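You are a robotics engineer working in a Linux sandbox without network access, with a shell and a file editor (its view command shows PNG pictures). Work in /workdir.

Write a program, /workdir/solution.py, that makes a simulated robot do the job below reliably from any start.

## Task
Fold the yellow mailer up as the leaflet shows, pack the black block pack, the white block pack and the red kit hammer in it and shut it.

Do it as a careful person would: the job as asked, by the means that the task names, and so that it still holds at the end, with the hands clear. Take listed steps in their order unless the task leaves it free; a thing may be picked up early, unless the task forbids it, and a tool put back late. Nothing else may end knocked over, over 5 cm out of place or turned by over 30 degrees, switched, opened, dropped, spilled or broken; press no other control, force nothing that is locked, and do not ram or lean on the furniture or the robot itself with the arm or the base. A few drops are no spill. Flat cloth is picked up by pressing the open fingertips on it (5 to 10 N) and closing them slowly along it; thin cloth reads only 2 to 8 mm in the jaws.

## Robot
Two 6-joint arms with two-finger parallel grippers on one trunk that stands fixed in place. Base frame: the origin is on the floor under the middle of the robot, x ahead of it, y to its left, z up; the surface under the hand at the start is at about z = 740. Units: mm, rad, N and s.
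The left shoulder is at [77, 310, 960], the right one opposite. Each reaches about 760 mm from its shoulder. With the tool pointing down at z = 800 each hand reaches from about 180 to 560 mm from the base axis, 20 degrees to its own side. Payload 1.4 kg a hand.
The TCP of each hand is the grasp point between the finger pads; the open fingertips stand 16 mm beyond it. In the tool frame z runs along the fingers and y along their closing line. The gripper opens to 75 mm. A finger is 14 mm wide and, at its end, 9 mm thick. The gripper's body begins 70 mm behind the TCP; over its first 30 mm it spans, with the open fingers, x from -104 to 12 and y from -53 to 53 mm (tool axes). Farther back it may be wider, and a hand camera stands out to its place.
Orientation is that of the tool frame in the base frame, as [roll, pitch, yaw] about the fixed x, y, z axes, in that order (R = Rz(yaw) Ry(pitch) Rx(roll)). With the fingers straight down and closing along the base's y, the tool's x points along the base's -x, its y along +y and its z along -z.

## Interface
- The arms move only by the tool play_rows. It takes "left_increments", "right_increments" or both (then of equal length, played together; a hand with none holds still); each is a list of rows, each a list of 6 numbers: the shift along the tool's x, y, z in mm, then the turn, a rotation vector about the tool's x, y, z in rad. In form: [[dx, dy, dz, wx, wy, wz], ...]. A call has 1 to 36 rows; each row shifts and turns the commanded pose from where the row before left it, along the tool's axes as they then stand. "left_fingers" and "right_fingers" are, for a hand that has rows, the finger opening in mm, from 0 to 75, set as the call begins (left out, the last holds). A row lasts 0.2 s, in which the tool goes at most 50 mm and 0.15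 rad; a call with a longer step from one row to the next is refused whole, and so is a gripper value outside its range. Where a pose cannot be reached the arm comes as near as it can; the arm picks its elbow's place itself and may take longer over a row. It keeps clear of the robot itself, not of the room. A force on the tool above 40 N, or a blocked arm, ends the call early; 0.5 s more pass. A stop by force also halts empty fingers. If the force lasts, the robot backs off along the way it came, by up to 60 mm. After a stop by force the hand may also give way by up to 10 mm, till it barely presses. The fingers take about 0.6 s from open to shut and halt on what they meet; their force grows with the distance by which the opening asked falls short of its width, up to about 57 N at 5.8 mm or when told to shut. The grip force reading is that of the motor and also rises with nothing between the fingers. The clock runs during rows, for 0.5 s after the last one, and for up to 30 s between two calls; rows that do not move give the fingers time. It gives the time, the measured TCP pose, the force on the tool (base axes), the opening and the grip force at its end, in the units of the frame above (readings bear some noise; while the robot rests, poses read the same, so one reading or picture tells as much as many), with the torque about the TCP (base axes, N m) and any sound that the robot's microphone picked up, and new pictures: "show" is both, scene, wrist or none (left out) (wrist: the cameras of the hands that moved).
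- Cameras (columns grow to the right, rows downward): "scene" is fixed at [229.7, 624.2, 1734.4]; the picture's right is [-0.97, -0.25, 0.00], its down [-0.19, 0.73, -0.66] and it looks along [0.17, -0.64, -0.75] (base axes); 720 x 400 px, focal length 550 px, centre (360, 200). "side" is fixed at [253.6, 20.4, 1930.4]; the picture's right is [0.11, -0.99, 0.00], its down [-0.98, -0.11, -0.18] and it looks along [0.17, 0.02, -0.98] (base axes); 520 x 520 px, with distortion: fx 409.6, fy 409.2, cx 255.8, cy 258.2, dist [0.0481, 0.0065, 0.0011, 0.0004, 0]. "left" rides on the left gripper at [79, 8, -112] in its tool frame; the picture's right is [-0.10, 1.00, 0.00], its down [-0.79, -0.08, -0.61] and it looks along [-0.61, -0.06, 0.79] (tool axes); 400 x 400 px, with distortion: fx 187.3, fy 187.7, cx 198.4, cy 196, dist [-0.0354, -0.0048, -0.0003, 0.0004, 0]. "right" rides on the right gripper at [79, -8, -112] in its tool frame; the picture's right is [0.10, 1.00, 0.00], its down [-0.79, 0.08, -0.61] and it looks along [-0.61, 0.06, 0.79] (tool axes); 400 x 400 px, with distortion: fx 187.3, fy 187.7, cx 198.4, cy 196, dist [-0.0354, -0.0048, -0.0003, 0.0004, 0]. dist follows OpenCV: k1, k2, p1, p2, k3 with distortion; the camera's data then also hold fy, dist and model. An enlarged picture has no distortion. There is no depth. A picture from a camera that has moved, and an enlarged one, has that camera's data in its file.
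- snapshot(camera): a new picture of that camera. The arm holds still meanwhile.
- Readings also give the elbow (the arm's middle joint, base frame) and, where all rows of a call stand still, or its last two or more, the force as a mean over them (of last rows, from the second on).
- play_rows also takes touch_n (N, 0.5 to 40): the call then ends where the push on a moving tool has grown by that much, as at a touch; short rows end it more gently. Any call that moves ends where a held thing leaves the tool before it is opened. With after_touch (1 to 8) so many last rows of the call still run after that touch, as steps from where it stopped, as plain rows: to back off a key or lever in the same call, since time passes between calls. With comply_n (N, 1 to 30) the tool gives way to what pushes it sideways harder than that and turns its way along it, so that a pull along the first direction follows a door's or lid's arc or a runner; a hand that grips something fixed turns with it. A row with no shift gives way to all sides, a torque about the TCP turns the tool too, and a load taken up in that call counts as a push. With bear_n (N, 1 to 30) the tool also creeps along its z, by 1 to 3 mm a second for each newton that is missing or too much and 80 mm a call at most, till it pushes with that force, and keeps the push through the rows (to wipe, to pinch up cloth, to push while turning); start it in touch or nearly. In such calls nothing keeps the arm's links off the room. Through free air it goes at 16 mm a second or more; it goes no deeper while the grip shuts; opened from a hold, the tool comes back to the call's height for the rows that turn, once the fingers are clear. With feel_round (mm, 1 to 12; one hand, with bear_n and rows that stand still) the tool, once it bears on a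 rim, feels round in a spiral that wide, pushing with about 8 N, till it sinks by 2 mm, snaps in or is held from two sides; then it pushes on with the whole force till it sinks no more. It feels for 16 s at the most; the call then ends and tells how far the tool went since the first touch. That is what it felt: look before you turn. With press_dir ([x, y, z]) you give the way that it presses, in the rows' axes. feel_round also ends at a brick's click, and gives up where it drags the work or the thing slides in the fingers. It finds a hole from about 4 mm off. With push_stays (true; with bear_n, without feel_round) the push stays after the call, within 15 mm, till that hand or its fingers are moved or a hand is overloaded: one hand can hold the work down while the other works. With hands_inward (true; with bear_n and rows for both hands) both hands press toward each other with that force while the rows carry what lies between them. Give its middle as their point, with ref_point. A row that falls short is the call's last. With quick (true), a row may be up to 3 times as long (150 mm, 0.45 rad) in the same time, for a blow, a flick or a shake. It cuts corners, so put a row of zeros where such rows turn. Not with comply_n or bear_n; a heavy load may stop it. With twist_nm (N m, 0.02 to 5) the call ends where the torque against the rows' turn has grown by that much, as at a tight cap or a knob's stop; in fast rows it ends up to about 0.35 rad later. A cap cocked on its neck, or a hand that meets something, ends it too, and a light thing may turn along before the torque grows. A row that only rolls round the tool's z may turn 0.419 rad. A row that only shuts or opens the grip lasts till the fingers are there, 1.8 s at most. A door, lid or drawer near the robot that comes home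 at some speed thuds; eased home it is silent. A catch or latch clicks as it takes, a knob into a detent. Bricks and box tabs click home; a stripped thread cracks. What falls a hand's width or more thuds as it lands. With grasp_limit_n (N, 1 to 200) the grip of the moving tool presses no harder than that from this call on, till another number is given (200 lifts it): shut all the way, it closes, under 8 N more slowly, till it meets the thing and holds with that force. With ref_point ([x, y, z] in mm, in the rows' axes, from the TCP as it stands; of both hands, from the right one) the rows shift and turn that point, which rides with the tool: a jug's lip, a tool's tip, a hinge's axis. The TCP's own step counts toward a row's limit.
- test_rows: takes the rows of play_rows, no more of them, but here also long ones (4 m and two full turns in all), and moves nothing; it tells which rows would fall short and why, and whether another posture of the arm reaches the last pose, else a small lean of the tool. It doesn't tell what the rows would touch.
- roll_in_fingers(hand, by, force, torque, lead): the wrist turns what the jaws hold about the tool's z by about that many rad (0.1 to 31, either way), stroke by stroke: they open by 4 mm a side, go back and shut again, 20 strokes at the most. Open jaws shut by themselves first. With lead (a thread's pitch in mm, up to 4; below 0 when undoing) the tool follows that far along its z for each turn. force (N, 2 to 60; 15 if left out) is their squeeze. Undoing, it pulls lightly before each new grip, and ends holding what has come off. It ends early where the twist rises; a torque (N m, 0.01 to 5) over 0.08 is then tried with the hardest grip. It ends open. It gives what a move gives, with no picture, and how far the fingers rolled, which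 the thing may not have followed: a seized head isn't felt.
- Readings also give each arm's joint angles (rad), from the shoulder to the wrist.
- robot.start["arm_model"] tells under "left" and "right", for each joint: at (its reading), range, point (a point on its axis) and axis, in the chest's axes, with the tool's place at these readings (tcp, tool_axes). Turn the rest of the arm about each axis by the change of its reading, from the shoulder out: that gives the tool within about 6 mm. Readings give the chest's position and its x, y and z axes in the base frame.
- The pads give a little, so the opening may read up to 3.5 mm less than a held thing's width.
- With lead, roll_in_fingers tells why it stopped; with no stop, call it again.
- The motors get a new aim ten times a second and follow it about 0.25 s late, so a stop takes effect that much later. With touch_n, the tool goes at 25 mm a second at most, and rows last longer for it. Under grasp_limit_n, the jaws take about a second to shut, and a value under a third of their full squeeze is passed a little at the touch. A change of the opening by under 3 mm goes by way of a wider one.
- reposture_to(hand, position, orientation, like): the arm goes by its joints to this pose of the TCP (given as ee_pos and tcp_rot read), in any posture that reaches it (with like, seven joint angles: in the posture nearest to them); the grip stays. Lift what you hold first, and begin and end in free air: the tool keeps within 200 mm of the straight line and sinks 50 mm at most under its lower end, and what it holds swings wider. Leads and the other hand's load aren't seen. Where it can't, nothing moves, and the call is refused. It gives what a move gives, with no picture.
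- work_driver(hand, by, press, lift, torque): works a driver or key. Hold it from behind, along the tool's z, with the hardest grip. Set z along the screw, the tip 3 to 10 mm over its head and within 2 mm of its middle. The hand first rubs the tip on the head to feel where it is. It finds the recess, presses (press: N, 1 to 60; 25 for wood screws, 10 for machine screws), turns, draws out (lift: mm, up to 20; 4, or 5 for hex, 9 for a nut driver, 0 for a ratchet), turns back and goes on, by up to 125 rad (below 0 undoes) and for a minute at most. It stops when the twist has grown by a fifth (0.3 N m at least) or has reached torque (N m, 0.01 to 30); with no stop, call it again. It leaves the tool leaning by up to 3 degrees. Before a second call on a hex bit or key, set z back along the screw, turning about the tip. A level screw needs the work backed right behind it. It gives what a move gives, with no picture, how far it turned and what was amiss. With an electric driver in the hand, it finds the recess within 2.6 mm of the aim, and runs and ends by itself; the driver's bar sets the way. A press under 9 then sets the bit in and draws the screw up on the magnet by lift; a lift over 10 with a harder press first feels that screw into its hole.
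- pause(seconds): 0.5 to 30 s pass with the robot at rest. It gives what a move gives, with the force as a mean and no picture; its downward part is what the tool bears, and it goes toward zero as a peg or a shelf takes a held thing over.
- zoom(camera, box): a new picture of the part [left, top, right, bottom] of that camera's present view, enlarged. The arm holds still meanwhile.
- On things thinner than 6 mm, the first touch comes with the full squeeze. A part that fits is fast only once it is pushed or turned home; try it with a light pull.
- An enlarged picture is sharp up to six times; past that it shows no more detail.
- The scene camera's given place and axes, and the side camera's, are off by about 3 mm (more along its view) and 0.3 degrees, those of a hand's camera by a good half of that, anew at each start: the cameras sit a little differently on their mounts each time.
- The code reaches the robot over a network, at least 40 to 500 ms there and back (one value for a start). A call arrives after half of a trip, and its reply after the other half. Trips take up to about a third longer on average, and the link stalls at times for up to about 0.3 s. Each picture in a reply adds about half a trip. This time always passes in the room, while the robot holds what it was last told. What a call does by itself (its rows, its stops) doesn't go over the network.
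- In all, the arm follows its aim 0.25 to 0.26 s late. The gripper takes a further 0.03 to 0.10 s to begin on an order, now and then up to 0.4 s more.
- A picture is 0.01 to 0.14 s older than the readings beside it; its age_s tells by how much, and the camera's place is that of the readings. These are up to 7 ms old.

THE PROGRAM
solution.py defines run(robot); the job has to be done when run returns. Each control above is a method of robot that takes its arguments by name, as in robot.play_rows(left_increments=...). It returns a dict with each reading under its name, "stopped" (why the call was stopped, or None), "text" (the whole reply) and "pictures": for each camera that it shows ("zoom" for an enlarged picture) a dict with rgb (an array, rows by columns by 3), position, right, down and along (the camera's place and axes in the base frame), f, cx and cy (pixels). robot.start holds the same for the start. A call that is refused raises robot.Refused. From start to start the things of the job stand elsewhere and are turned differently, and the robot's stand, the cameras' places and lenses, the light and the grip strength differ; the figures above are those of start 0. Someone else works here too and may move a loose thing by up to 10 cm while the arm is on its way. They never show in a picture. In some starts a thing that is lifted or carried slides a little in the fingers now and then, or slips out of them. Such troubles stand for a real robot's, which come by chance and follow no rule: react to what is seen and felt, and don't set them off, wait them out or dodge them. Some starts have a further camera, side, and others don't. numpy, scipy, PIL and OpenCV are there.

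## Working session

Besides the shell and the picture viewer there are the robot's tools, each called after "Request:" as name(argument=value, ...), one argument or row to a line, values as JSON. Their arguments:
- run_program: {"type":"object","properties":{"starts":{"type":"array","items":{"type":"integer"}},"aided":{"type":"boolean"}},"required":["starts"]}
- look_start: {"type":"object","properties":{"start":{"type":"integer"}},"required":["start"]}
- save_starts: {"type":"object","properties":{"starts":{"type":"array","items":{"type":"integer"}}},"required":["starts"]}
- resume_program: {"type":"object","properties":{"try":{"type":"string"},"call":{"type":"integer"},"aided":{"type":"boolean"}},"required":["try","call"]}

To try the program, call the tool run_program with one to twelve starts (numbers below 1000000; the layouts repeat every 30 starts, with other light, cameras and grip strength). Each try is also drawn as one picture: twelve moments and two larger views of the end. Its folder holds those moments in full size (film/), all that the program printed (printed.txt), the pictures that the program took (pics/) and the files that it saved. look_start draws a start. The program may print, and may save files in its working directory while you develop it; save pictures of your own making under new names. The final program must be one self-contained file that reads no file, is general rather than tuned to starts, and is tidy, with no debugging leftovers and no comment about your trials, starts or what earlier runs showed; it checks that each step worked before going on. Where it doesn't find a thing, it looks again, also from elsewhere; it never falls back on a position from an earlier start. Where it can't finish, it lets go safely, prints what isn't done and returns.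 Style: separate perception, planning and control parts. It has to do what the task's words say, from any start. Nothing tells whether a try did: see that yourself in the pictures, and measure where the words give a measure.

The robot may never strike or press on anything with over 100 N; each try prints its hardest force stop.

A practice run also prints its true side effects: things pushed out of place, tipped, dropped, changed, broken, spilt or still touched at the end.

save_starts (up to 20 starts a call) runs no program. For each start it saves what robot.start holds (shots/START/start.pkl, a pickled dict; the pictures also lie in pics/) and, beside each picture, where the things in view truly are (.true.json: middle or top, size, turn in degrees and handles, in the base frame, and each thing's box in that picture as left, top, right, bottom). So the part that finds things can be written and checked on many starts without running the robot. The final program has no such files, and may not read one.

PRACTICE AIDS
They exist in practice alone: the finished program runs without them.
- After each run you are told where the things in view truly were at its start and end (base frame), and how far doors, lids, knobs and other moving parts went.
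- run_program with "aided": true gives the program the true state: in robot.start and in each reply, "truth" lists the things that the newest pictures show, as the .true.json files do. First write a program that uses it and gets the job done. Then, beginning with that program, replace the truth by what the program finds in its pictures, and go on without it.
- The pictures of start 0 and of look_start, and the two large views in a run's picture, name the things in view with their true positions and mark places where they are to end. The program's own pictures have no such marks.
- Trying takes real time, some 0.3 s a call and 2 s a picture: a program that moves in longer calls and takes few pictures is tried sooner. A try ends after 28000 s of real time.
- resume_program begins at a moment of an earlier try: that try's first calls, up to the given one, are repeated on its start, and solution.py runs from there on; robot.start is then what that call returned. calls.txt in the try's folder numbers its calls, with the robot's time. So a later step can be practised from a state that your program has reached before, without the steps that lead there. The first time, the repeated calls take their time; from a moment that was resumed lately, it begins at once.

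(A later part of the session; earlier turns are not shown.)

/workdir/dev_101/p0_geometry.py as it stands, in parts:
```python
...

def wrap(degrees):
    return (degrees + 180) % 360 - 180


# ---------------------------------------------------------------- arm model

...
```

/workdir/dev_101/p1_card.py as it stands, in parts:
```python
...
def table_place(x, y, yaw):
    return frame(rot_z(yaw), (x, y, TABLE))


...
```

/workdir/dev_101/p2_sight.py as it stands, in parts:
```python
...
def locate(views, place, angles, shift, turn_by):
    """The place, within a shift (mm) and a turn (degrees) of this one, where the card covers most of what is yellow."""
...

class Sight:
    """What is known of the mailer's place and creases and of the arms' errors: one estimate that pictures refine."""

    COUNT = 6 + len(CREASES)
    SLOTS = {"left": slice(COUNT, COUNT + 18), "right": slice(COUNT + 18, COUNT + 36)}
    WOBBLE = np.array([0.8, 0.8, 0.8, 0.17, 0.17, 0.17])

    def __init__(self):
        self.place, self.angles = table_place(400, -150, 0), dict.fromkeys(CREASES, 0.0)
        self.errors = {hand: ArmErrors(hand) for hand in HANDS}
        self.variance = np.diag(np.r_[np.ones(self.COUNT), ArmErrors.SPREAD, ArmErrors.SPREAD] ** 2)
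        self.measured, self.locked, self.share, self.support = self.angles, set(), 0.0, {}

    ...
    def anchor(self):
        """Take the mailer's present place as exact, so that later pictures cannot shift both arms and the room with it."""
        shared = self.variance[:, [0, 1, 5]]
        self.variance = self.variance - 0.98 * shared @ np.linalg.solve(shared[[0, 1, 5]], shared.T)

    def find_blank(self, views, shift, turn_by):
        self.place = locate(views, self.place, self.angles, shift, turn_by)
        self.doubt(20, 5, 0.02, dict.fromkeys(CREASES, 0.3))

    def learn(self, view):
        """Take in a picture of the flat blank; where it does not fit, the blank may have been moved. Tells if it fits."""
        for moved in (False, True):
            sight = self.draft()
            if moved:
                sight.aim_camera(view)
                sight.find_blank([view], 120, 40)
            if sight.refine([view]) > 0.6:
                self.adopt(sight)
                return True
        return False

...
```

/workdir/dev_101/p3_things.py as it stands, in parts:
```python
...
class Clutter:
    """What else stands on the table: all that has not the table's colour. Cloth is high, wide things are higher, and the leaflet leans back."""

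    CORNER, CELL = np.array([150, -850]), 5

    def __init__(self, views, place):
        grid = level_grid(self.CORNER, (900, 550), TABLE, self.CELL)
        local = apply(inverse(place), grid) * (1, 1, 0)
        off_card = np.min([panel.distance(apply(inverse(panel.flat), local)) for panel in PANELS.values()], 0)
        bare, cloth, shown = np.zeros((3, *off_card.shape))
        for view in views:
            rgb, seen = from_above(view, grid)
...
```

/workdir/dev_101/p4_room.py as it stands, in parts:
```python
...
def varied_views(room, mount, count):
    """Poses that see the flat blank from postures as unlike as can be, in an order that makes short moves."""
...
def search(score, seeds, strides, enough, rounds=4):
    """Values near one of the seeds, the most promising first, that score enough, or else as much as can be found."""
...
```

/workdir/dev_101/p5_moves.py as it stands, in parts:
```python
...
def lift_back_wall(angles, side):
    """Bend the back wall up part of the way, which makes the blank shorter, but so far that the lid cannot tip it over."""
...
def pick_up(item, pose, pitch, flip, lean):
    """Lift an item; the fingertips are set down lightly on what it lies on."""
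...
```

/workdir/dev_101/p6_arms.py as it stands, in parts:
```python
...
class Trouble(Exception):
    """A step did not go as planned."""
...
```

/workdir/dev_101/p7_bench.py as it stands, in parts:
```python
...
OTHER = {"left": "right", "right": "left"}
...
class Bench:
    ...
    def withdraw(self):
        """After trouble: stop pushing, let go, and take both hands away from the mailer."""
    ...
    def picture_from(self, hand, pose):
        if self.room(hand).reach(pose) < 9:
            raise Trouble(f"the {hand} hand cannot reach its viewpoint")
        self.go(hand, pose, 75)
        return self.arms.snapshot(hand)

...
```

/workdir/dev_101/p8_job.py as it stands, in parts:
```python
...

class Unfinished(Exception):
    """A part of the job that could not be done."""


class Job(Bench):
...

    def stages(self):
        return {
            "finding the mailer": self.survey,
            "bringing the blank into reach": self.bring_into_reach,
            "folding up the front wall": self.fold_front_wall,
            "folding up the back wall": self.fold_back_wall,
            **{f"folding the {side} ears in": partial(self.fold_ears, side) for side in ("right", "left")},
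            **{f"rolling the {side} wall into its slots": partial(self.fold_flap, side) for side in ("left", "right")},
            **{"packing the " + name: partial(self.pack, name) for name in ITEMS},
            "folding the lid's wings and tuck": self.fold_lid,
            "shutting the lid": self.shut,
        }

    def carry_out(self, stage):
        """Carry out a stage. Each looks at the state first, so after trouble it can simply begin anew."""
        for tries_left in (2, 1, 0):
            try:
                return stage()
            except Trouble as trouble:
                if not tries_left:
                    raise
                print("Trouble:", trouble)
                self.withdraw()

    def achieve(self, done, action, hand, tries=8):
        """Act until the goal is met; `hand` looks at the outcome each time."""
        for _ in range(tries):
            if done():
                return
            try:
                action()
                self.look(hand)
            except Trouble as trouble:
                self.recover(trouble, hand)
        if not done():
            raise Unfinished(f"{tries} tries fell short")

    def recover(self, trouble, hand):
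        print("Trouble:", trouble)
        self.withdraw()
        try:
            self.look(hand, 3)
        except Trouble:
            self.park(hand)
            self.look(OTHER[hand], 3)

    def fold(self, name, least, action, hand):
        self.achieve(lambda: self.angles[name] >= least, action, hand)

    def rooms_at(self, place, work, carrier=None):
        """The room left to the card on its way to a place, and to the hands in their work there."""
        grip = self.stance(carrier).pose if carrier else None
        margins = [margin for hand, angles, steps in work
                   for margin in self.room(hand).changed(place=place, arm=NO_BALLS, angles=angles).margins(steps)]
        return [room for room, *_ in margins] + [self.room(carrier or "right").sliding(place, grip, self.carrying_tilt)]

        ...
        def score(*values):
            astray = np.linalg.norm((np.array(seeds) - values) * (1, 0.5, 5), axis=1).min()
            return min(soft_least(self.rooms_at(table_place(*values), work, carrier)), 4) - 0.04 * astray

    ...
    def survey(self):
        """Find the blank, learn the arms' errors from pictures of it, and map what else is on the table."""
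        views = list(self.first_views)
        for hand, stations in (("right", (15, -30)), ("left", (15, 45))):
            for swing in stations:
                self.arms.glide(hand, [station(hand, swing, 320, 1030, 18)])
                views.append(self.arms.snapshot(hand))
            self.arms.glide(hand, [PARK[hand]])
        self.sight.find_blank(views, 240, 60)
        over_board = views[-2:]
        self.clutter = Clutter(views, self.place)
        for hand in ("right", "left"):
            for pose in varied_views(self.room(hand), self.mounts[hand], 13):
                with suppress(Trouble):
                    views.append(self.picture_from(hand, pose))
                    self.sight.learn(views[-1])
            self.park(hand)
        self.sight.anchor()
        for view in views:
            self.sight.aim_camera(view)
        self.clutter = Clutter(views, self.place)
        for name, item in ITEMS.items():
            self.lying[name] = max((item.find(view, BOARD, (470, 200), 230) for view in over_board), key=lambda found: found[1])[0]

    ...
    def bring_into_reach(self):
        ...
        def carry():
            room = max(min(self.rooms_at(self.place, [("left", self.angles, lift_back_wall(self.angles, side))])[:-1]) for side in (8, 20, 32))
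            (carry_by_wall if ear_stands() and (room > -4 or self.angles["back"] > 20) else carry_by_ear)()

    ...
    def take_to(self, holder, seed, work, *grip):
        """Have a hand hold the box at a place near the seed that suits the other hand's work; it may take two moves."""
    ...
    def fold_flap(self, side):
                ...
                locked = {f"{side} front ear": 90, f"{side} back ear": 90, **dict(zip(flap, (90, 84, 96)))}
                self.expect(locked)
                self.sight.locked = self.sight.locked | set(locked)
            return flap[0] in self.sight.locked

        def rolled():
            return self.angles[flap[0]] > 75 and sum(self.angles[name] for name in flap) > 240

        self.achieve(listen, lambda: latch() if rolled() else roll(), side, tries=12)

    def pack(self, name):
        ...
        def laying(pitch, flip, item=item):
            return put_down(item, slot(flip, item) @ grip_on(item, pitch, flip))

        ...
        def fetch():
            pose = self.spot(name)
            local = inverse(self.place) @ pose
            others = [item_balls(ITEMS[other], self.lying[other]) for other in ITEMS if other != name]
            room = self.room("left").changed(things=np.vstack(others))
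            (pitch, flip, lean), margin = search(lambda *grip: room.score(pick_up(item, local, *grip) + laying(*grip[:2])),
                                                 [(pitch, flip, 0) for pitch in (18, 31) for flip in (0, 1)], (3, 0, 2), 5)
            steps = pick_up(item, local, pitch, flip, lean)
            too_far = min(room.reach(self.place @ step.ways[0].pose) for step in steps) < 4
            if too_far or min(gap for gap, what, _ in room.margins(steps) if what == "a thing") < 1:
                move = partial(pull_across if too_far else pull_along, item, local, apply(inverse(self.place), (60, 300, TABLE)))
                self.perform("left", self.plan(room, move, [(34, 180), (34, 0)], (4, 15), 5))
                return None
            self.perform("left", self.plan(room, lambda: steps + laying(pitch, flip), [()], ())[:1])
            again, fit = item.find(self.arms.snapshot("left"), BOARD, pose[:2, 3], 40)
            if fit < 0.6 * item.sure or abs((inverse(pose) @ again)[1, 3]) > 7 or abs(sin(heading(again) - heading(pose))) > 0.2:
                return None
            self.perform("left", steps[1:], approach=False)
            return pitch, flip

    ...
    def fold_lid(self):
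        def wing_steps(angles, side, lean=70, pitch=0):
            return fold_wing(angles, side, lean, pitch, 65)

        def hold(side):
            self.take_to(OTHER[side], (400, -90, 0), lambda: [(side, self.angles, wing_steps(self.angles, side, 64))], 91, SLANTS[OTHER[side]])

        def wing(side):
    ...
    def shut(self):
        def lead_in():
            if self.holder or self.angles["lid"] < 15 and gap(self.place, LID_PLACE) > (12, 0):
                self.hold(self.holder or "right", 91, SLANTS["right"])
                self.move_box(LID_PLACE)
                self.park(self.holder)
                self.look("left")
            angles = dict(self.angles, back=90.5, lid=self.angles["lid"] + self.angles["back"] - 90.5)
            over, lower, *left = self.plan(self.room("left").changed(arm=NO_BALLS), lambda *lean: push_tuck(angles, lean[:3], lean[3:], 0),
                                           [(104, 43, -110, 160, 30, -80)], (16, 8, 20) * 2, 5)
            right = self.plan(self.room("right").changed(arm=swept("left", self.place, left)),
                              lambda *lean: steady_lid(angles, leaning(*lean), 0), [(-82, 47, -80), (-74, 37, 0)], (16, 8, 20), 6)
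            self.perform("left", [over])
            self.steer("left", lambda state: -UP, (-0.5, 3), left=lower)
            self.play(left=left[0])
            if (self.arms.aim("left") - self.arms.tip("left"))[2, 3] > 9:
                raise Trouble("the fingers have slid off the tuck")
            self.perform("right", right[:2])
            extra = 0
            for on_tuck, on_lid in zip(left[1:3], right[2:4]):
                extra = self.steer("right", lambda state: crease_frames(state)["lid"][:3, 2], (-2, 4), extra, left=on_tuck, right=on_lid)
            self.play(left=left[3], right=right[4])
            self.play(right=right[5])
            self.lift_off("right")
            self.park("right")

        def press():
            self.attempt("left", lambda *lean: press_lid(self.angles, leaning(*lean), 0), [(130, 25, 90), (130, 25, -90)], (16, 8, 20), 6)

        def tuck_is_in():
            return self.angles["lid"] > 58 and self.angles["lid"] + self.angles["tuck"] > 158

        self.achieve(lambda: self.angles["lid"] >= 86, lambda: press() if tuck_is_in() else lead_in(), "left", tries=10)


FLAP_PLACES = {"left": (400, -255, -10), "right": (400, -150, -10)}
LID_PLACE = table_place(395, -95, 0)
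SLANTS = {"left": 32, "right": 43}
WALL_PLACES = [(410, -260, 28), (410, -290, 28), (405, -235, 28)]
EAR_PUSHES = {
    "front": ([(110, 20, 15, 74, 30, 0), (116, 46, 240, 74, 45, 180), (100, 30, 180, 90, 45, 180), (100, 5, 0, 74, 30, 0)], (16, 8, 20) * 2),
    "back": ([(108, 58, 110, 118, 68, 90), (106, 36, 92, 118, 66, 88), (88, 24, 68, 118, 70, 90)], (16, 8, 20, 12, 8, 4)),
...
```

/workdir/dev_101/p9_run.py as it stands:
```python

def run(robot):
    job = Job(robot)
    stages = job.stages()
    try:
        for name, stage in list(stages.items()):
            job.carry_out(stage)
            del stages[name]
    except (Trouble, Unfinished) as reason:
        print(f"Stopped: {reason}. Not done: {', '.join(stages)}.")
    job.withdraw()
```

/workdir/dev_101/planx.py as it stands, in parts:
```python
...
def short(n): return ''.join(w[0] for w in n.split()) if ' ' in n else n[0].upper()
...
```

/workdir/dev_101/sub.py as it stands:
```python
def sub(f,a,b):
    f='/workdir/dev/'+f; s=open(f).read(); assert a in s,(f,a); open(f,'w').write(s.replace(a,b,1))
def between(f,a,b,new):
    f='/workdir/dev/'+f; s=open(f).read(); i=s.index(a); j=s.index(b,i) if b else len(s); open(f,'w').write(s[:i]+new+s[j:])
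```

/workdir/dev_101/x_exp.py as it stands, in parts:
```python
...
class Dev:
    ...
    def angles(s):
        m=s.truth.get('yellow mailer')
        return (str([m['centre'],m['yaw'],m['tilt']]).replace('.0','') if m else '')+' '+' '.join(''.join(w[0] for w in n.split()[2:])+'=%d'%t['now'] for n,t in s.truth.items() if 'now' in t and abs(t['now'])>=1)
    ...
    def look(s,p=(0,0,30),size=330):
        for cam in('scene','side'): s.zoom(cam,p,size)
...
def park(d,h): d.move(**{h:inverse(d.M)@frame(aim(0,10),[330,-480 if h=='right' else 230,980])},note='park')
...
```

```bash
cd /workdir/dev; python3 - <<'E'
import sys; sys.path.insert(0,'/workdir/dev')
from sub import *
sub('p0_geometry.py','''def wrap(degrees):
    return (degrees + 180) % 360 - 180


''','')
sub('p3_things.py','''"""What else stands on the table: all that has not the table's colour. Cloth is high, wide things are higher, and the leaflet leans back."""''',
'''"""What else stands on the table: all that has not the table's colour.

    Cloth is taken to be high and wide things to be higher; the leaflet leans back."""''')
f='p2_sight.py'
sub(f,'self.place, self.angles = table_place(400, -150, 0), dict','self.place, self.angles = BEFORE_HANDS, dict')
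sub(f,'''class Sight:''','''BEFORE_HANDS = table_place(400, -150, 0)


class Sight:''')
sub(f,'''    def find_blank(self, views, shift, turn_by):
        self.place = locate(views, self.place, self.angles, shift, turn_by)''','''    def find_blank(self, views, near, shift, turn_by):
        self.place = locate(views, near, self.angles, shift, turn_by)''')
sub(f,'sight.find_blank([view], 120, 40)','sight.find_blank([view], sight.place, 120, 40)')
f='p8_job.py'
between(f,'class Unfinished(Exception):','    def stages(self):','''PATIENCE = 900
WALL_PLACES = [(410, -260, 28), (410, -290, 28), (405, -235, 28)]
FLAP_PLACES = {"left": (400, -255, -10), "right": (400, -150, -10)}
LID_PLACE = table_place(395, -95, 0)
SLANTS = {"left": 32, "right": 43}
EAR_PUSHES = {
    "front": ([(110, 20, 15, 74, 30, 0), (116, 46, 240, 74, 45, 180), (100, 30, 180, 90, 45, 180), (100, 5, 0, 74, 30, 0)],
              (16, 8, 20) * 2),
    "back": ([(108, 58, 110, 118, 68, 90), (106, 36, 92, 118, 66, 88), (88, 24, 68, 118, 70, 90)], (16, 8, 20, 12, 8, 4)),
}


class Unfinished(Exception):
    """A part of the job that could not be done."""


class Job(Bench):
    """The leaflet's steps, with the packing before those of the lid. Each step is measured, and tried again if it falls short."""

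    def __init__(self, robot):
        super().__init__(robot)
        self.post, self.deadline = None, 0

''')
between(f,'''

FLAP_PLACES = {"left": (400, -255, -10), "right": (400, -150, -10)}
LID_PLACE = table_place(395, -95, 0)
SLANTS = {"left": 32, "right": 43}
WALL_PLACES''',None,'')
sub(f,'''        for tries_left in (2, 1, 0):
''','''        self.deadline = self.arms.reply["time"] + PATIENCE
        for tries_left in (3, 2, 1, 0):
''')
between(f,'    def achieve(self','    def recover(self','''    def achieve(self, done, action, hand):
        """Act until the goal is met; `hand` looks at the outcome each time."""
        while not done():
            if self.arms.reply["time"] > self.deadline:
                raise Unfinished("all tries fell short")
            try:
                action()
                self.look(hand)
            except Trouble as trouble:
                self.recover(trouble, hand)

''')
sub(f,', side, tries=12)',', side)')
between(f,'''        self.sight.find_blank(views, 240, 60)''','''        self.sight.anchor()''','''        self.sight.find_blank(views, BEFORE_HANDS, 240, 60)
        over_board, fitting = views[-2:], 0
        self.clutter = Clutter(views, self.place)
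        for hand in ("right", "left"):
            for pose in varied_views(self.room(hand), self.mounts[hand], 13):
                with suppress(Trouble):
                    views.append(self.picture_from(hand, pose))
                    fitting += self.sight.learn(views[-1])
            self.park(hand)
        if fitting < 8:
            raise Trouble("the blank is not to be found")
''')
sub(f,'''            room = max(min(self.rooms_at(self.place, [("left", self.angles, lift_back_wall(self.angles, side))])[:-1]) for side in (8, 20, 32))
''','''            lifts = [("left", self.angles, lift_back_wall(self.angles, side)) for side in (8, 20, 32)]
            room = max(min(self.rooms_at(self.place, [lift])[:-1]) for lift in lifts)
''')
sub(f,'''            self.take_to(OTHER[side], (400, -90, 0), lambda: [(side, self.angles, wing_steps(self.angles, side, 64))], 91, SLANTS[OTHER[side]])''',
'''            self.take_to(OTHER[side], (400, -90, 0), lambda: [(side, self.angles, wing_steps(self.angles, side, 64))],
                         91, SLANTS[OTHER[side]])''')
sub(f,'''            (pitch, flip, lean), margin = search(lambda *grip: room.score(pick_up(item, local, *grip) + laying(*grip[:2])),
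                                                 [(pitch, flip, 0) for pitch in (18, 31) for flip in (0, 1)], (3, 0, 2), 5)''',
'''            pitch, flip, lean = search(lambda *grip: room.score(pick_up(item, local, *grip) + laying(*grip[:2])),
                                       [(pitch, flip, 0) for pitch in (18, 31) for flip in (0, 1)], (3, 0, 2), 5)[0]''')
sub(f,'''        def lead_in():
''','''        def lead_in():
            if self.angles["lid"] < 15:
                self.fold_lid()
''')
sub(f,'''        self.achieve(lambda: self.angles["lid"] >= 86, lambda: press() if tuck_is_in() else lead_in(), "left", tries=10)
''','''        self.achieve(tuck_is_in, lead_in, "left")
        press()
        self.look("left")
        self.fold("lid", 86, lambda: press() if tuck_is_in() else lead_in(), "left")
''')
open('p9_run.py','w').write('''

def run(robot):
    job = Job(robot)
    stages = job.stages()
    try:
        for name, stage in list(stages.items()):
            job.carry_out(stage)
            del stages[name]
            print(f"Done at {job.arms.reply['time']:.0f} s: {name}.")
    except (Trouble, Unfinished, ValueError) as reason:
        print(f"Stopped: {reason}. Not done: {', '.join(stages)}.")
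    job.withdraw()
''')
E
tail -12 p8_job.py; head -12 p0_geometry.py | head -3; grep -n "tries" p[0-9]_*.py | cut -c1-120; sed -n '/^def varied_views/,/^def /p' p4_room.py | head -20; python3 - <<'E'
import pickle,glob
E
```

```text
            self.park("right")

        def press():
            self.attempt("left", lambda *lean: press_lid(self.angles, leaning(*lean), 0), [(130, 25, 90), (130, 25, -90)], (16, 8, 20), 6)

        def tuck_is_in():
            return self.angles["lid"] > 58 and self.angles["lid"] + self.angles["tuck"] > 158

        self.achieve(tuck_is_in, lead_in, "left")
        press()
        self.look("left")
        self.fold("lid", 86, lambda: press() if tuck_is_in() else lead_in(), "left")
from contextlib import contextmanager, suppress
from copy import copy
from functools import cached_property, lru_cache, partial
p4_room.py:165:    random, tries = np.random.default_rng(0), 25 * count
p4_room.py:166:    tilts = np.c_[random.uniform(0, 360, tries), 66 * random.random(tries) ** 0.7, random.uniform(0, 360,
p4_room.py:167:    poses = np.tile(np.eye(4), (tries, 1, 1))
p4_room.py:169:    sight_line = mount[:3, 3] + np.outer(random.uniform(*distances, tries), PAST_FINGERS)
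p4_room.py:170:    poses[:, :3, 3] = target + random.uniform(-1, 1, (tries, 3)) * scatter - np.einsum("nij,nj->ni", pose
p8_job.py:44:        for tries_left in (3, 2, 1, 0):
p8_job.py:48:                if not tries_left:
p8_job.py:57:                raise Unfinished("all tries fell short")
def varied_views(room, mount, count):
    """Poses that see the flat blank from postures as unlike as can be, in an order that makes short moves."""
    poses = [pose for pose in viewpoints(room, mount, apply(room.place, (40, 0, 0)), (110, 140, 0), (210, 390), 110)
             if information(room, mount, pose)[1] > 75]
    joints = solve_joints(room.hand, np.array(poses))[0]
    apart = cdist(*[joints * (1, 1, 1, 1, 1, 0.5)] * 2)
    chosen = [apart.sum(1).argmin()]
    while len(chosen) < min(count, len(poses)):
        chosen.append(apart[chosen].min(0).argmax())
    order = [chosen.pop(0)]
    while chosen:
        order.append(chosen.pop(apart[order[-1], chosen].argmin()))
    return [poses[index] for index in order]


def swept(hand, place, steps):
```

```bash
cd /workdir/dev; grep -n "clutter" p4_room.py p7_bench.py | cut -c1-150; python3 - <<'E'
import sys; sys.path.insert(0,'/workdir/dev')
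from sub import *
sub('p8_job.py','if fitting < 8:','if fitting < 6:')
s=open('p0_geometry.py').read()
open('p0_geometry.py','w').write('''"""Fold a mailer up from its flat blank, pack two block packs and a hammer in it, and shut it.

Perception fits a hinged model of the card, and the arms' own errors, to edges in the hands' pictures.
Planning lays out each move as fingertip poses and loads, and searches for the variant that has the most room.
Control plays these on the soft arms, measures the outcome and repeats what fell short.

Lengths are in mm, angles in degrees (those of joints in rad), forces in N and times in s."""

'''+s)
E
grep -n "^# -----" p[0-9]_*.py | cut -c1-20,70-150; export OMP_NUM_THREADS=1; (LAST=12 timeout 400 python3 mock.py 41 2>&1 | grep -v '^    \|look' | tail -4 | cut -c1-150)
```

```text
p4_room.py:61:    """What one arm has to keep clear of: the card, the robot, the clutter, the other arm and the things to pack."""
p4_room.py:63:    def __init__(self, errors, place, angles, clutter, arm=NO_BALLS, things=NO_BALLS):
p4_room.py:65:        self.clutter, self.arm, self.things = clutter, arm, things
p4_room.py:75:        if self.clutter:
p4_room.py:76:            gaps.append((self.clutter.gap(balls[:, FINGER_COUNT * ("clutter" in touch):]), "clutter"))
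p4_room.py:117:        rooms = [self.clutter.gap(moved_balls(places, np.c_[card, np.zeros(len(card))]))]
p7_bench.py:19:        self.clutter, self.holder, self.worked, self.lying = None, None, set(), {}
p7_bench.py:35:        return Room(self.sight.errors[hand], self.place, self.angles, self.clutter, self.arms.balls(OTHER[hand]))
p0_geometry.py:20:# --------------- geometry
p0_geometry.py:133:#---------------- arm model
p1_card.py:3:# --------------- the mailer's shape
p2_sight.py:3:# --------------- perception: the mailer
p3_things.py:3:# --------------- perception: the things on the table
p4_room.py:3:# --------------- planning: room for the arms
p5_moves.py:3:# --------------- planning: the moves that fold card
p5_moves.py:532:# --------------- planning: the moves that pack
p6_arms.py:3:# --------------- control
p7_bench.py:3:# --------------- control: two hands at one mailer
p8_job.py:3:# --------------- the job
  place (400,-154,-3.0) slide -2  1.4s
  place (400,-122,0.0) slide 12  1.3s
== 12 shutting the lid call 318 t918 cpu114
== end call 357 t1020 cpu119
```

```bash
cd /workdir/dev; cat p[0-9]_*.py > ../solution.py; python3 -c "
import sys; sys.path.insert(0,'/workdir'); import solution; print(solution.run)"; wc -l ../solution.py; cp ../solution.py /workdir/final_102.py; mkdir -p /workdir/dev_102; cp *.py *.sh /workdir/dev_102/; df -h /workdir | tail -1; du -sh /workdir/runs
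```

```text
<function run at 0x7fe843e87420>
2581 ../solution.py
/dev/vda        252G  7.5G   74G  10% /
5.9G	/workdir/runs
```

Request:
run_program(
  starts=[155,158,20,21,22,23,24,25,26,27,28,29],
)

```text
start 155: the program ran to its end; ended at 1731 s after 586 calls; force stops 0; side effects: none; picture: runs/102_start155/film.png
truly, at the start (base frame, mm): yellow mailer middle [451.0, -257.0, 741.0], turned -115.0 degrees; black block pack middle [628.0, 91.0, 756.0], turned 88.0 degrees; yellow mailer inside top [455.0, -258.0, 743.0], turned -115.0 degrees; white block pack middle [543.0, 87.0, 756.0], turned 91.0 degrees; red kit hammer middle [415.0, 81.0, 756.0], turned -177.0 degrees; yellow mailer front wall middle [359.0, -214.0, 741.0], turned to 0.0 degrees (shut 90.0, open 0.0); yellow mailer left front ear middle [416.0, -92.0, 741.0], turned to -0.0 degrees (shut 90.0, open 0.0); black two-by-six brick middle [324.0, 388.0, 746.0], turned 92.0 degrees; black two-by-six brick middle [374.0, 391.0, 746.0], turned -91.0 degrees; yellow mailer right front ear middle [303.0, -337.0, 741.0], turned to -0.0 degrees (shut 90.0, open 0.0); black two-by-four brick middle [324.0, 312.0, 746.0], turned -90.0 degrees; yellow mailer left outer wall middle [511.0, -126.0, 741.0], turned to 0.0 degrees (shut 90.0, open 0.0); black two-by-four brick middle [374.0, 314.0, 746.0], turned 88.0 degrees; yellow two-by-two brick middle [423.0, 403.0, 746.0], turned 95.0 degrees; white base plate middle [380.0, 529.0, 742.0], turned -88.0 degrees; black two-by-four brick middle [426.0, 345.0, 746.0], turned 86.0 degrees
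truly, at the end (base frame, mm): yellow mailer middle [401.0, -99.0, 741.0], turned -92.0 degrees; black block pack middle [411.0, -136.0, 751.0], turned 179.0 degrees; white block pack middle [407.0, -62.0, 751.0], turned 179.0 degrees; red kit hammer middle [407.0, -96.0, 768.0], turned 90.0 degrees; black two-by-six brick middle [324.0, 388.0, 746.0], turned 92.0 degrees; black two-by-four brick middle [324.0, 312.0, 746.0], turned -90.0 degrees; black two-by-six brick middle [374.0, 391.0, 746.0], turned -91.0 degrees; black two-by-four brick middle [374.0, 314.0, 746.0], turned 88.0 degrees; black two-by-four brick middle [426.0, 345.0, 746.0], turned 86.0 degrees; yellow two-by-two brick middle [423.0, 403.0, 746.0], turned 95.0 degrees; black two-by-four brick middle [420.0, 279.0, 746.0], turned -88.0 degrees; white base plate middle [380.0, 529.0, 742.0], turned -88.0 degrees; yellow mailer right wall top middle [398.0, -205.0, 813.0], turned to 85.3 degrees (shut 90.0, open 0.0); yellow mailer right front ear middle [361.0, -204.0, 776.0], turned to 89.6 degrees (shut 90.0, open 0.0); yellow mailer right outer wall middle [398.0, -208.0, 777.0], turned to 89.6 degrees (shut 90.0, open 0.0); yellow mailer right inner wall middle [398.0, -201.0, 778.0], turned to 94.1 degrees (shut 90.0, open 0.0)
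truly, parts that move: yellow mailer front wall turns from 90 (shut) to 0 (open) degrees: 0 at the start, 0 to 148.6 on the way, 89.2 at the end; yellow mailer left front ear turns from 90 (shut) to 0 (open) degrees: -0 at the start, -29 to 159.2 on the way, 89.6 at the end; yellow mailer right front ear turns from 90 (shut) to 0 (open) degrees: -0 at the start, -29 to 136.6 on the way, 89.6 at the end; yellow mailer left outer wall turns from 90 (shut) to 0 (open) degrees: 0 at the start, -0.4 to 90.4 on the way, 89.7 at the end; yellow mailer right inner wall turns from 90 (shut) to 0 (open) degrees: 0 at the start, 0 to 106.7 on the way, 94.1 at the end; yellow mailer right wall top turns from 90 (shut) to 0 (open) degrees: 0 at the start, 0 to 99.7 on the way, 85.3 at the end; yellow mailer right outer wall turns from 90 (shut) to 0 (open) degrees: 0 at the start, -1.2 to 90.3 on the way, 89.6 at the end; yellow mailer right back ear turns from 90 (shut) to 0 (open) degrees: 0 at the start, -41.6 to 142 on the way, 89.6 at the end
Done at 137 s: finding the mailer.
Done at 400 s: bringing the blank into reach.
Done at 538 s: folding up the front wall.
Done at 629 s: folding up the back wall.
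Done at 761 s: folding the right ears in.
Done at 892 s: folding the left ears in.
Done at 1025 s: rolling the left wall into its slots.
Done at 1161 s: rolling the right wall into its slots.
Done at 1317 s: packing the black block pack.
Done at 1367 s: packing the white block pack.
Done at 1415 s: packing the red kit hammer.
Done at 1604 s: folding the lid's wings and tuck.
Done at 1725 s: shutting the lid.

start 158: the program ran to its end; ended at 1385 s after 511 calls; force stops 0; side effects: none; picture: runs/102_start158/film.png
truly, at the start (base frame, mm): yellow mailer middle [317.0, -217.0, 741.0], turned -80.0 degrees; black block pack middle [452.0, 41.0, 756.0], turned -14.0 degrees; yellow mailer inside top [321.0, -216.0, 743.0], turned -80.0 degrees; white block pack middle [465.0, 125.0, 756.0], turned -10.0 degrees; red kit hammer middle [485.0, 251.0, 756.0], turned 81.0 degrees; yellow mailer left inner wall middle [279.0, 1.0, 741.0], turned to 0.0 degrees (shut 90.0, open 0.0); yellow mailer left wall top middle [286.0, -37.0, 741.0], turned to 0.0 degrees (shut 90.0, open 0.0); yellow mailer left outer wall middle [292.0, -75.0, 741.0], turned to 0.0 degrees (shut 90.0, open 0.0); order board middle [471.0, 164.0, 744.0], turned -9.0 degrees; yellow mailer left back ear middle [393.0, -66.0, 741.0], turned to 0.0 degrees (shut 90.0, open 0.0); yellow mailer left front ear middle [195.0, -101.0, 741.0], turned to -0.0 degrees (shut 90.0, open 0.0); yellow mailer back wall middle [418.0, -199.0, 741.0], turned to -0.0 degrees (shut 90.0, open 0.0); yellow mailer front wall middle [217.0, -234.0, 741.0], turned to 0.0 degrees (shut 90.0, open 0.0); black two-by-four brick middle [320.0, 329.0, 746.0], turned -88.0 degrees; yellow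 mailer left lid wing middle [496.0, -59.0, 741.0], turned to 0.0 degrees (shut 90.0, open 0.0); yellow mailer lid middle [517.0, -181.0, 741.0], turned to 0.0 degrees (shut 90.0, open 0.0)
truly, at the end (base frame, mm): yellow mailer middle [389.0, -98.0, 741.0], turned -91.0 degrees; yellow mailer inside top [393.0, -98.0, 743.0], turned -91.0 degrees; red kit hammer middle [396.0, -93.0, 768.0], turned 90.0 degrees; black two-by-four brick middle [320.0, 329.0, 746.0], turned -88.0 degrees; black two-by-four brick middle [325.0, 395.0, 746.0], turned 86.0 degrees; black two-by-four brick middle [274.0, 364.0, 746.0], turned 88.0 degrees; yellow two-by-two brick middle [323.0, 453.0, 746.0], turned 95.0 degrees; black two-by-six brick middle [274.0, 441.0, 746.0], turned -91.0 degrees; black two-by-six brick middle [224.0, 438.0, 746.0], turned 92.0 degrees; white base plate middle [279.0, 580.0, 742.0], turned -88.0 degrees; folded yellow t-shirt middle [320.0, -755.0, 771.0], turned -89.0 degrees; order board middle [474.0, 178.0, 744.0], turned -9.0 degrees; yellow mailer right wall top middle [387.0, -203.0, 813.0], turned to 82.3 degrees (shut 90.0, open 0.0); folded yellow t-shirt middle [330.0, -751.0, 750.0], turned -91.0 degrees; yellow mailer right front ear middle [350.0, -202.0, 776.0], turned to 89.6 degrees (shut 90.0, open 0.0); yellow mailer right outer wall middle [387.0, -206.0, 777.0], turned to 89.7 degrees (shut 90.0, open 0.0)
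truly, parts that move: yellow mailer left inner wall turns from 90 (shut) to 0 (open) degrees: 0 at the start, -0.1 to 111 on the way, 98.5 at the end; yellow mailer left wall top turns from 90 (shut) to 0 (open) degrees: 0 at the start, -0.1 to 99.5 on the way, 80.9 at the end; yellow mailer left outer wall turns from 90 (shut) to 0 (open) degrees: 0 at the start, -0.1 to 90.3 on the way, 89.7 at the end; yellow mailer left back ear turns from 90 (shut) to 0 (open) degrees: 0 at the start, -44.4 to 150.4 on the way, 89.6 at the end; yellow mailer left front ear turns from 90 (shut) to 0 (open) degrees: -0 at the start, -28.1 to 151.8 on the way, 89.6 at the end; yellow mailer back wall turns from 90 (shut) to 0 (open) degrees: -0 at the start, -0.2 to 152.3 on the way, 91.1 at the end; yellow mailer front wall turns from 90 (shut) to 0 (open) degrees: 0 at the start, 0 to 148.4 on the way, 89.2 at the end; yellow mailer left lid wing turns from 90 (shut) to 0 (open) degrees: 0 at the start, 0 to 172 on the way, 94 at the end
Done at 108 s: finding the mailer.
Done at 274 s: bringing the blank into reach.
Done at 403 s: folding up the front wall.
Done at 489 s: folding up the back wall.
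Done at 604 s: folding the right ears in.
Done at 734 s: folding the left ears in.
Done at 821 s: rolling the left wall into its slots.
Done at 921 s: rolling the right wall into its slots.
Done at 1002 s: packing the black block pack.
Done at 1050 s: packing the white block pack.
Done at 1095 s: packing the red kit hammer.
Done at 1269 s: folding the lid's wings and tuck.
Done at 1381 s: shutting the lid.

start 20: the program ran to its end; ended at 1335 s after 515 calls; force stops 0; side effects: none; picture: runs/102_start20/film.png
truly, at the start (base frame, mm): yellow mailer middle [386.0, -199.0, 741.0], turned -99.0 degrees; black block pack middle [374.0, 190.0, 756.0], turned -94.0 degrees; yellow mailer inside top [390.0, -199.0, 743.0], turned -99.0 degrees; white block pack middle [459.0, 192.0, 756.0], turned -91.0 degrees; red kit hammer middle [587.0, 194.0, 756.0], turned 1.0 degrees; yellow mailer front wall middle [286.0, -182.0, 741.0], turned to 0.0 degrees (shut 90.0, open 0.0); yellow mailer left front ear middle [308.0, -49.0, 741.0], turned to -0.0 degrees (shut 90.0, open 0.0); yellow mailer left outer wall middle [409.0, -56.0, 741.0], turned to 0.0 degrees (shut 90.0, open 0.0); order board middle [499.0, 192.0, 744.0], turned -89.0 degrees; yellow mailer left wall top middle [415.0, -18.0, 741.0], turned to 0.0 degrees (shut 90.0, open 0.0); yellow mailer left inner wall middle [422.0, 20.0, 741.0], turned to 0.0 degrees (shut 90.0, open 0.0); yellow mailer back wall middle [487.0, -215.0, 741.0], turned to -0.0 degrees (shut 90.0, open 0.0); yellow mailer right front ear middle [265.0, -316.0, 741.0], turned to -0.0 degrees (shut 90.0, open 0.0); yellow mailer left back ear middle [507.0, -81.0, 741.0], turned to 0.0 degrees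 (shut 90.0, open 0.0); yellow mailer right outer wall middle [363.0, -341.0, 741.0], turned to 0.0 degrees (shut 90.0, open 0.0); black two-by-four brick middle [420.0, 429.0, 746.0], turned -88.0 degrees
truly, at the end (base frame, mm): yellow mailer middle [410.0, -89.0, 741.0], turned -90.0 degrees; black block pack middle [414.0, -126.0, 751.0], turned 0.0 degrees; yellow mailer inside top [414.0, -89.0, 743.0], turned -90.0 degrees; white block pack middle [414.0, -52.0, 751.0], turned 0.0 degrees; red kit hammer middle [414.0, -91.0, 768.0], turned -89.0 degrees; black two-by-four brick middle [323.0, 462.0, 746.0], turned -90.0 degrees; black two-by-four brick middle [420.0, 429.0, 746.0], turned -88.0 degrees; black two-by-four brick middle [374.0, 464.0, 746.0], turned 88.0 degrees; folded yellow t-shirt middle [420.0, -655.0, 771.0], turned -89.0 degrees; black two-by-four brick middle [425.0, 495.0, 746.0], turned 86.0 degrees; folded yellow t-shirt middle [430.0, -650.0, 750.0], turned -91.0 degrees; black two-by-six brick middle [324.0, 538.0, 746.0], turned 92.0 degrees; black two-by-six brick middle [374.0, 541.0, 746.0], turned -91.0 degrees; yellow two-by-two brick middle [423.0, 553.0, 746.0], turned 95.0 degrees; order board middle [499.0, 192.0, 744.0], turned -89.0 degrees; yellow mailer right wall top middle [410.0, -194.0, 813.0], turned to 81.4 degrees (shut 90.0, open 0.0)
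truly, parts that move: yellow mailer front wall turns from 90 (shut) to 0 (open) degrees: 0 at the start, 0 to 148.2 on the way, 89.2 at the end; yellow mailer left front ear turns from 90 (shut) to 0 (open) degrees: -0 at the start, -27.8 to 157 on the way, 89.6 at the end; yellow mailer left outer wall turns from 90 (shut) to 0 (open) degrees: 0 at the start, 0 to 90.4 on the way, 89.6 at the end; yellow mailer left wall top turns from 90 (shut) to 0 (open) degrees: 0 at the start, 0 to 99.4 on the way, 83.6 at the end; yellow mailer left inner wall turns from 90 (shut) to 0 (open) degrees: 0 at the start, -0.1 to 110.9 on the way, 95.8 at the end; yellow mailer back wall turns from 90 (shut) to 0 (open) degrees: -0 at the start, -0.2 to 151.8 on the way, 91.1 at the end; yellow mailer right front ear turns from 90 (shut) to 0 (open) degrees: -0 at the start, -27.8 to 143 on the way, 89.6 at the end; yellow mailer left back ear turns from 90 (shut) to 0 (open) degrees: 0 at the start, -43.7 to 145.1 on the way, 89.6 at the end
Done at 128 s: finding the mailer.
Done at 257 s: bringing the blank into reach.
Done at 392 s: folding up the front wall.
Done at 478 s: folding up the back wall.
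Done at 600 s: folding the right ears in.
Done at 717 s: folding the left ears in.
Done at 801 s: rolling the left wall into its slots.
Done at 893 s: rolling the right wall into its slots.
Done at 968 s: packing the black block pack.
Done at 1012 s: packing the white block pack.
Done at 1054 s: packing the red kit hammer.
Done at 1226 s: folding the lid's wings and tuck.
Done at 1331 s: shutting the lid.

start 21: the program ran to its end; ended at 1447 s after 529 calls; force stops 0; side effects: none; picture: runs/102_start21/film.png
truly, at the start (base frame, mm): yellow mailer middle [373.0, -150.0, 741.0], turned -92.0 degrees; black block pack middle [662.0, 356.0, 756.0], turned 173.0 degrees; yellow mailer inside top [377.0, -150.0, 743.0], turned -92.0 degrees; white block pack middle [660.0, 271.0, 756.0], turned 177.0 degrees; red kit hammer middle [656.0, 143.0, 756.0], turned -92.0 degrees; black two-by-four brick middle [324.0, 512.0, 746.0], turned -90.0 degrees; black two-by-six brick middle [324.0, 588.0, 746.0], turned 92.0 degrees; black two-by-four brick middle [374.0, 514.0, 746.0], turned 88.0 degrees; black two-by-six brick middle [374.0, 591.0, 746.0], turned -91.0 degrees; black two-by-four brick middle [426.0, 545.0, 746.0], turned 86.0 degrees; yellow two-by-two brick middle [423.0, 603.0, 746.0], turned 95.0 degrees; black two-by-four brick middle [420.0, 479.0, 746.0], turned -88.0 degrees; yellow mailer left front ear middle [277.0, -11.0, 741.0], turned to 0.0 degrees (shut 90.0, open 0.0); yellow mailer front wall middle [271.0, -146.0, 741.0], turned to 0.0 degrees (shut 90.0, open 0.0); white base plate middle [380.0, 729.0, 742.0], turned -88.0 degrees; yellow mailer left outer wall middle [378.0, -6.0, 741.0], turned to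 0.0 degrees (shut 90.0, open 0.0)
truly, at the end (base frame, mm): yellow mailer middle [393.0, -93.0, 741.0], turned -90.0 degrees; black block pack middle [395.0, -124.0, 751.0], turned -180.0 degrees; yellow mailer inside top [397.0, -93.0, 743.0], turned -90.0 degrees; white block pack middle [394.0, -51.0, 751.0], turned 180.0 degrees; red kit hammer middle [397.0, -95.0, 768.0], turned -90.0 degrees; folded yellow t-shirt middle [420.0, -607.0, 771.0], turned -89.0 degrees; folded yellow t-shirt middle [430.0, -604.0, 750.0], turned -91.0 degrees; black two-by-four brick middle [420.0, 479.0, 746.0], turned -88.0 degrees; black two-by-four brick middle [324.0, 512.0, 746.0], turned -90.0 degrees; black two-by-four brick middle [374.0, 514.0, 746.0], turned 88.0 degrees; black two-by-four brick middle [426.0, 545.0, 746.0], turned 86.0 degrees; black two-by-six brick middle [324.0, 588.0, 746.0], turned 92.0 degrees; black two-by-six brick middle [374.0, 591.0, 746.0], turned -91.0 degrees; yellow mailer right wall top middle [393.0, -199.0, 813.0], turned to 80.9 degrees (shut 90.0, open 0.0); yellow two-by-two brick middle [423.0, 603.0, 746.0], turned 95.0 degrees; yellow mailer right outer wall middle [393.0, -202.0, 777.0], turned to 89.7 degrees (shut 90.0, open 0.0)
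truly, parts that move: yellow mailer left front ear turns from 90 (shut) to 0 (open) degrees: 0 at the start, -32.3 to 156 on the way, 89.6 at the end; yellow mailer front wall turns from 90 (shut) to 0 (open) degrees: 0 at the start, 0 to 149.3 on the way, 89.2 at the end; yellow mailer left outer wall turns from 90 (shut) to 0 (open) degrees: 0 at the start, 0 to 90.4 on the way, 89.7 at the end; yellow mailer right outer wall turns from 90 (shut) to 0 (open) degrees: 0 at the start, -0.7 to 90.3 on the way, 89.7 at the end; yellow mailer right front ear turns from 90 (shut) to 0 (open) degrees: 0 at the start, -32.3 to 144.5 on the way, 89.6 at the end; yellow mailer right inner wall turns from 90 (shut) to 0 (open) degrees: 0 at the start, 0 to 110.8 on the way, 98.4 at the end; yellow mailer right wall top turns from 90 (shut) to 0 (open) degrees: 0 at the start, -0.1 to 99.4 on the way, 80.9 at the end; yellow mailer left inner wall turns from 90 (shut) to 0 (open) degrees: 0 at the start, 0 to 110.6 on the way, 99 at the end
Done at 126 s: finding the mailer.
Done at 231 s: bringing the blank into reach.
Done at 362 s: folding up the front wall.
Done at 453 s: folding up the back wall.
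Done at 579 s: folding the right ears in.
Done at 704 s: folding the left ears in.
Done at 826 s: rolling the left wall into its slots.
Done at 921 s: rolling the right wall into its slots.
Done at 1002 s: packing the black block pack.
Done at 1056 s: packing the white block pack.
Done at 1165 s: packing the red kit hammer.
Done at 1324 s: folding the lid's wings and tuck.
Done at 1441 s: shutting the lid.

start 22: the program ran to its end; ended at 1479 s after 527 calls; force stops 0; side effects: none; picture: runs/102_start22/film.png
truly, at the start (base frame, mm): yellow mailer middle [369.0, -348.0, 741.0], turned -89.0 degrees; black block pack middle [575.0, 200.0, 756.0], turned 174.0 degrees; yellow mailer inside top [373.0, -348.0, 743.0], turned -89.0 degrees; white block pack middle [574.0, 115.0, 756.0], turned 178.0 degrees; red kit hammer middle [572.0, -13.0, 756.0], turned -91.0 degrees; black two-by-six brick middle [274.0, 438.0, 746.0], turned 92.0 degrees; black two-by-six brick middle [324.0, 441.0, 746.0], turned -91.0 degrees; black two-by-four brick middle [274.0, 362.0, 746.0], turned -90.0 degrees; black two-by-four brick middle [324.0, 364.0, 746.0], turned 88.0 degrees; black two-by-four brick middle [376.0, 395.0, 746.0], turned 86.0 degrees; yellow two-by-two brick middle [373.0, 453.0, 746.0], turned 95.0 degrees; black two-by-four brick middle [370.0, 329.0, 746.0], turned -88.0 degrees; yellow mailer left front ear middle [266.0, -215.0, 741.0], turned to -0.0 degrees (shut 90.0, open 0.0); yellow mailer left outer wall middle [366.0, -204.0, 741.0], turned to 0.0 degrees (shut 90.0, open 0.0); yellow mailer left wall top middle [365.0, -165.0, 741.0], turned to 0.0 degrees (shut 90.0, open 0.0); yellow mailer left inner wall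 middle [364.0, -127.0, 741.0], turned to 0.0 degrees (shut 90.0, open 0.0)
truly, at the end (base frame, mm): yellow mailer middle [399.0, -236.0, 741.0], turned -100.0 degrees; black block pack middle [575.0, 204.0, 756.0], turned 173.0 degrees; yellow mailer inside top [403.0, -237.0, 743.0], turned -100.0 degrees; white block pack middle [573.0, 119.0, 756.0], turned 177.0 degrees; red kit hammer middle [570.0, -9.0, 756.0], turned -91.0 degrees; yellow mailer right lid wing middle [470.0, -374.0, 876.0], turned to 0.0 degrees (shut 90.0, open 0.0); black two-by-four brick middle [324.0, 364.0, 746.0], turned 88.0 degrees; black two-by-four brick middle [274.0, 362.0, 746.0], turned -90.0 degrees; yellow mailer right inner wall middle [362.0, -454.0, 742.0], turned to 0.3 degrees (shut 90.0, open 0.0); black two-by-four brick middle [370.0, 329.0, 746.0], turned -88.0 degrees; black two-by-four brick middle [376.0, 395.0, 746.0], turned 86.0 degrees; black two-by-six brick middle [324.0, 441.0, 746.0], turned -91.0 degrees; black two-by-six brick middle [274.0, 438.0, 746.0], turned 92.0 degrees; yellow mailer right wall top middle [368.0, -416.0, 742.0], turned to 0.4 degrees (shut 90.0, open 0.0); yellow mailer right front ear middle [343.0, -337.0, 777.0], turned to 81.8 degrees (shut 90.0, open 0.0); yellow two-by-two brick middle [373.0, 453.0, 746.0], turned 95.0 degrees
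truly, parts that move: yellow mailer left front ear turns from 90 (shut) to 0 (open) degrees: -0 at the start, -33.1 to 151.8 on the way, 90.2 at the end; yellow mailer left outer wall turns from 90 (shut) to 0 (open) degrees: 0 at the start, -0.2 to 2.3 on the way, 2 at the end; yellow mailer left wall top turns from 90 (shut) to 0 (open) degrees: 0 at the start, 0 to 2.1 on the way, 1.8 at the end; yellow mailer left inner wall turns from 90 (shut) to 0 (open) degrees: 0 at the start, 0 to 1.8 on the way, 1.8 at the end; yellow mailer right outer wall turns from 90 (shut) to 0 (open) degrees: 0 at the start, -0.7 to 9.7 on the way, 0 at the end; yellow mailer right front ear turns from 90 (shut) to 0 (open) degrees: -0 at the start, -33.1 to 139.1 on the way, 81.8 at the end; yellow mailer right wall top turns from 90 (shut) to 0 (open) degrees: 0 at the start, -0.2 to 1.2 on the way, 0.4 at the end; yellow mailer right inner wall turns from 90 (shut) to 0 (open) degrees: 0 at the start, 0 to 1 on the way, 0.3 at the end
Done at 103 s: finding the mailer.
Done at 257 s: bringing the blank into reach.
Done at 375 s: folding up the front wall.
Done at 458 s: folding up the back wall.
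Done at 562 s: folding the right ears in.
Trouble: the left hand has no room for 'over' because of clutter
Trouble: the left hand has no room for 'over' because of clutter
Trouble: the left hand has no room for 'over' because of clutter
Trouble: the left hand has no room for 'over' because of clutter
Trouble: the left hand has no room for 'over' because of clutter
Trouble: the left hand has no room for 'over' because of clutter
Trouble: the left hand has no room for 'over' because of clutter
Trouble: the left hand has no room for 'over' because of clutter
Trouble: the left hand has no room for 'over' because of clutter
Trouble: the left hand has no room for 'over' because of clutter
Trouble: the left hand has no room for 'over' because of clutter
Trouble: the left hand has no room for 'over' because of clutter
Stopped: all tries fell short. Not done: folding the left ears in, rolling the left wall into its slots, rolling the right wall into its slots, packing the black block pack, packing the white block pack, packing the red kit hammer, folding the lid's wings and tuck, shutting the lid.

start 23: the program ran to its end; ended at 1466 s after 541 calls; force stops 0; side effects: none; picture: runs/102_start23/film.png
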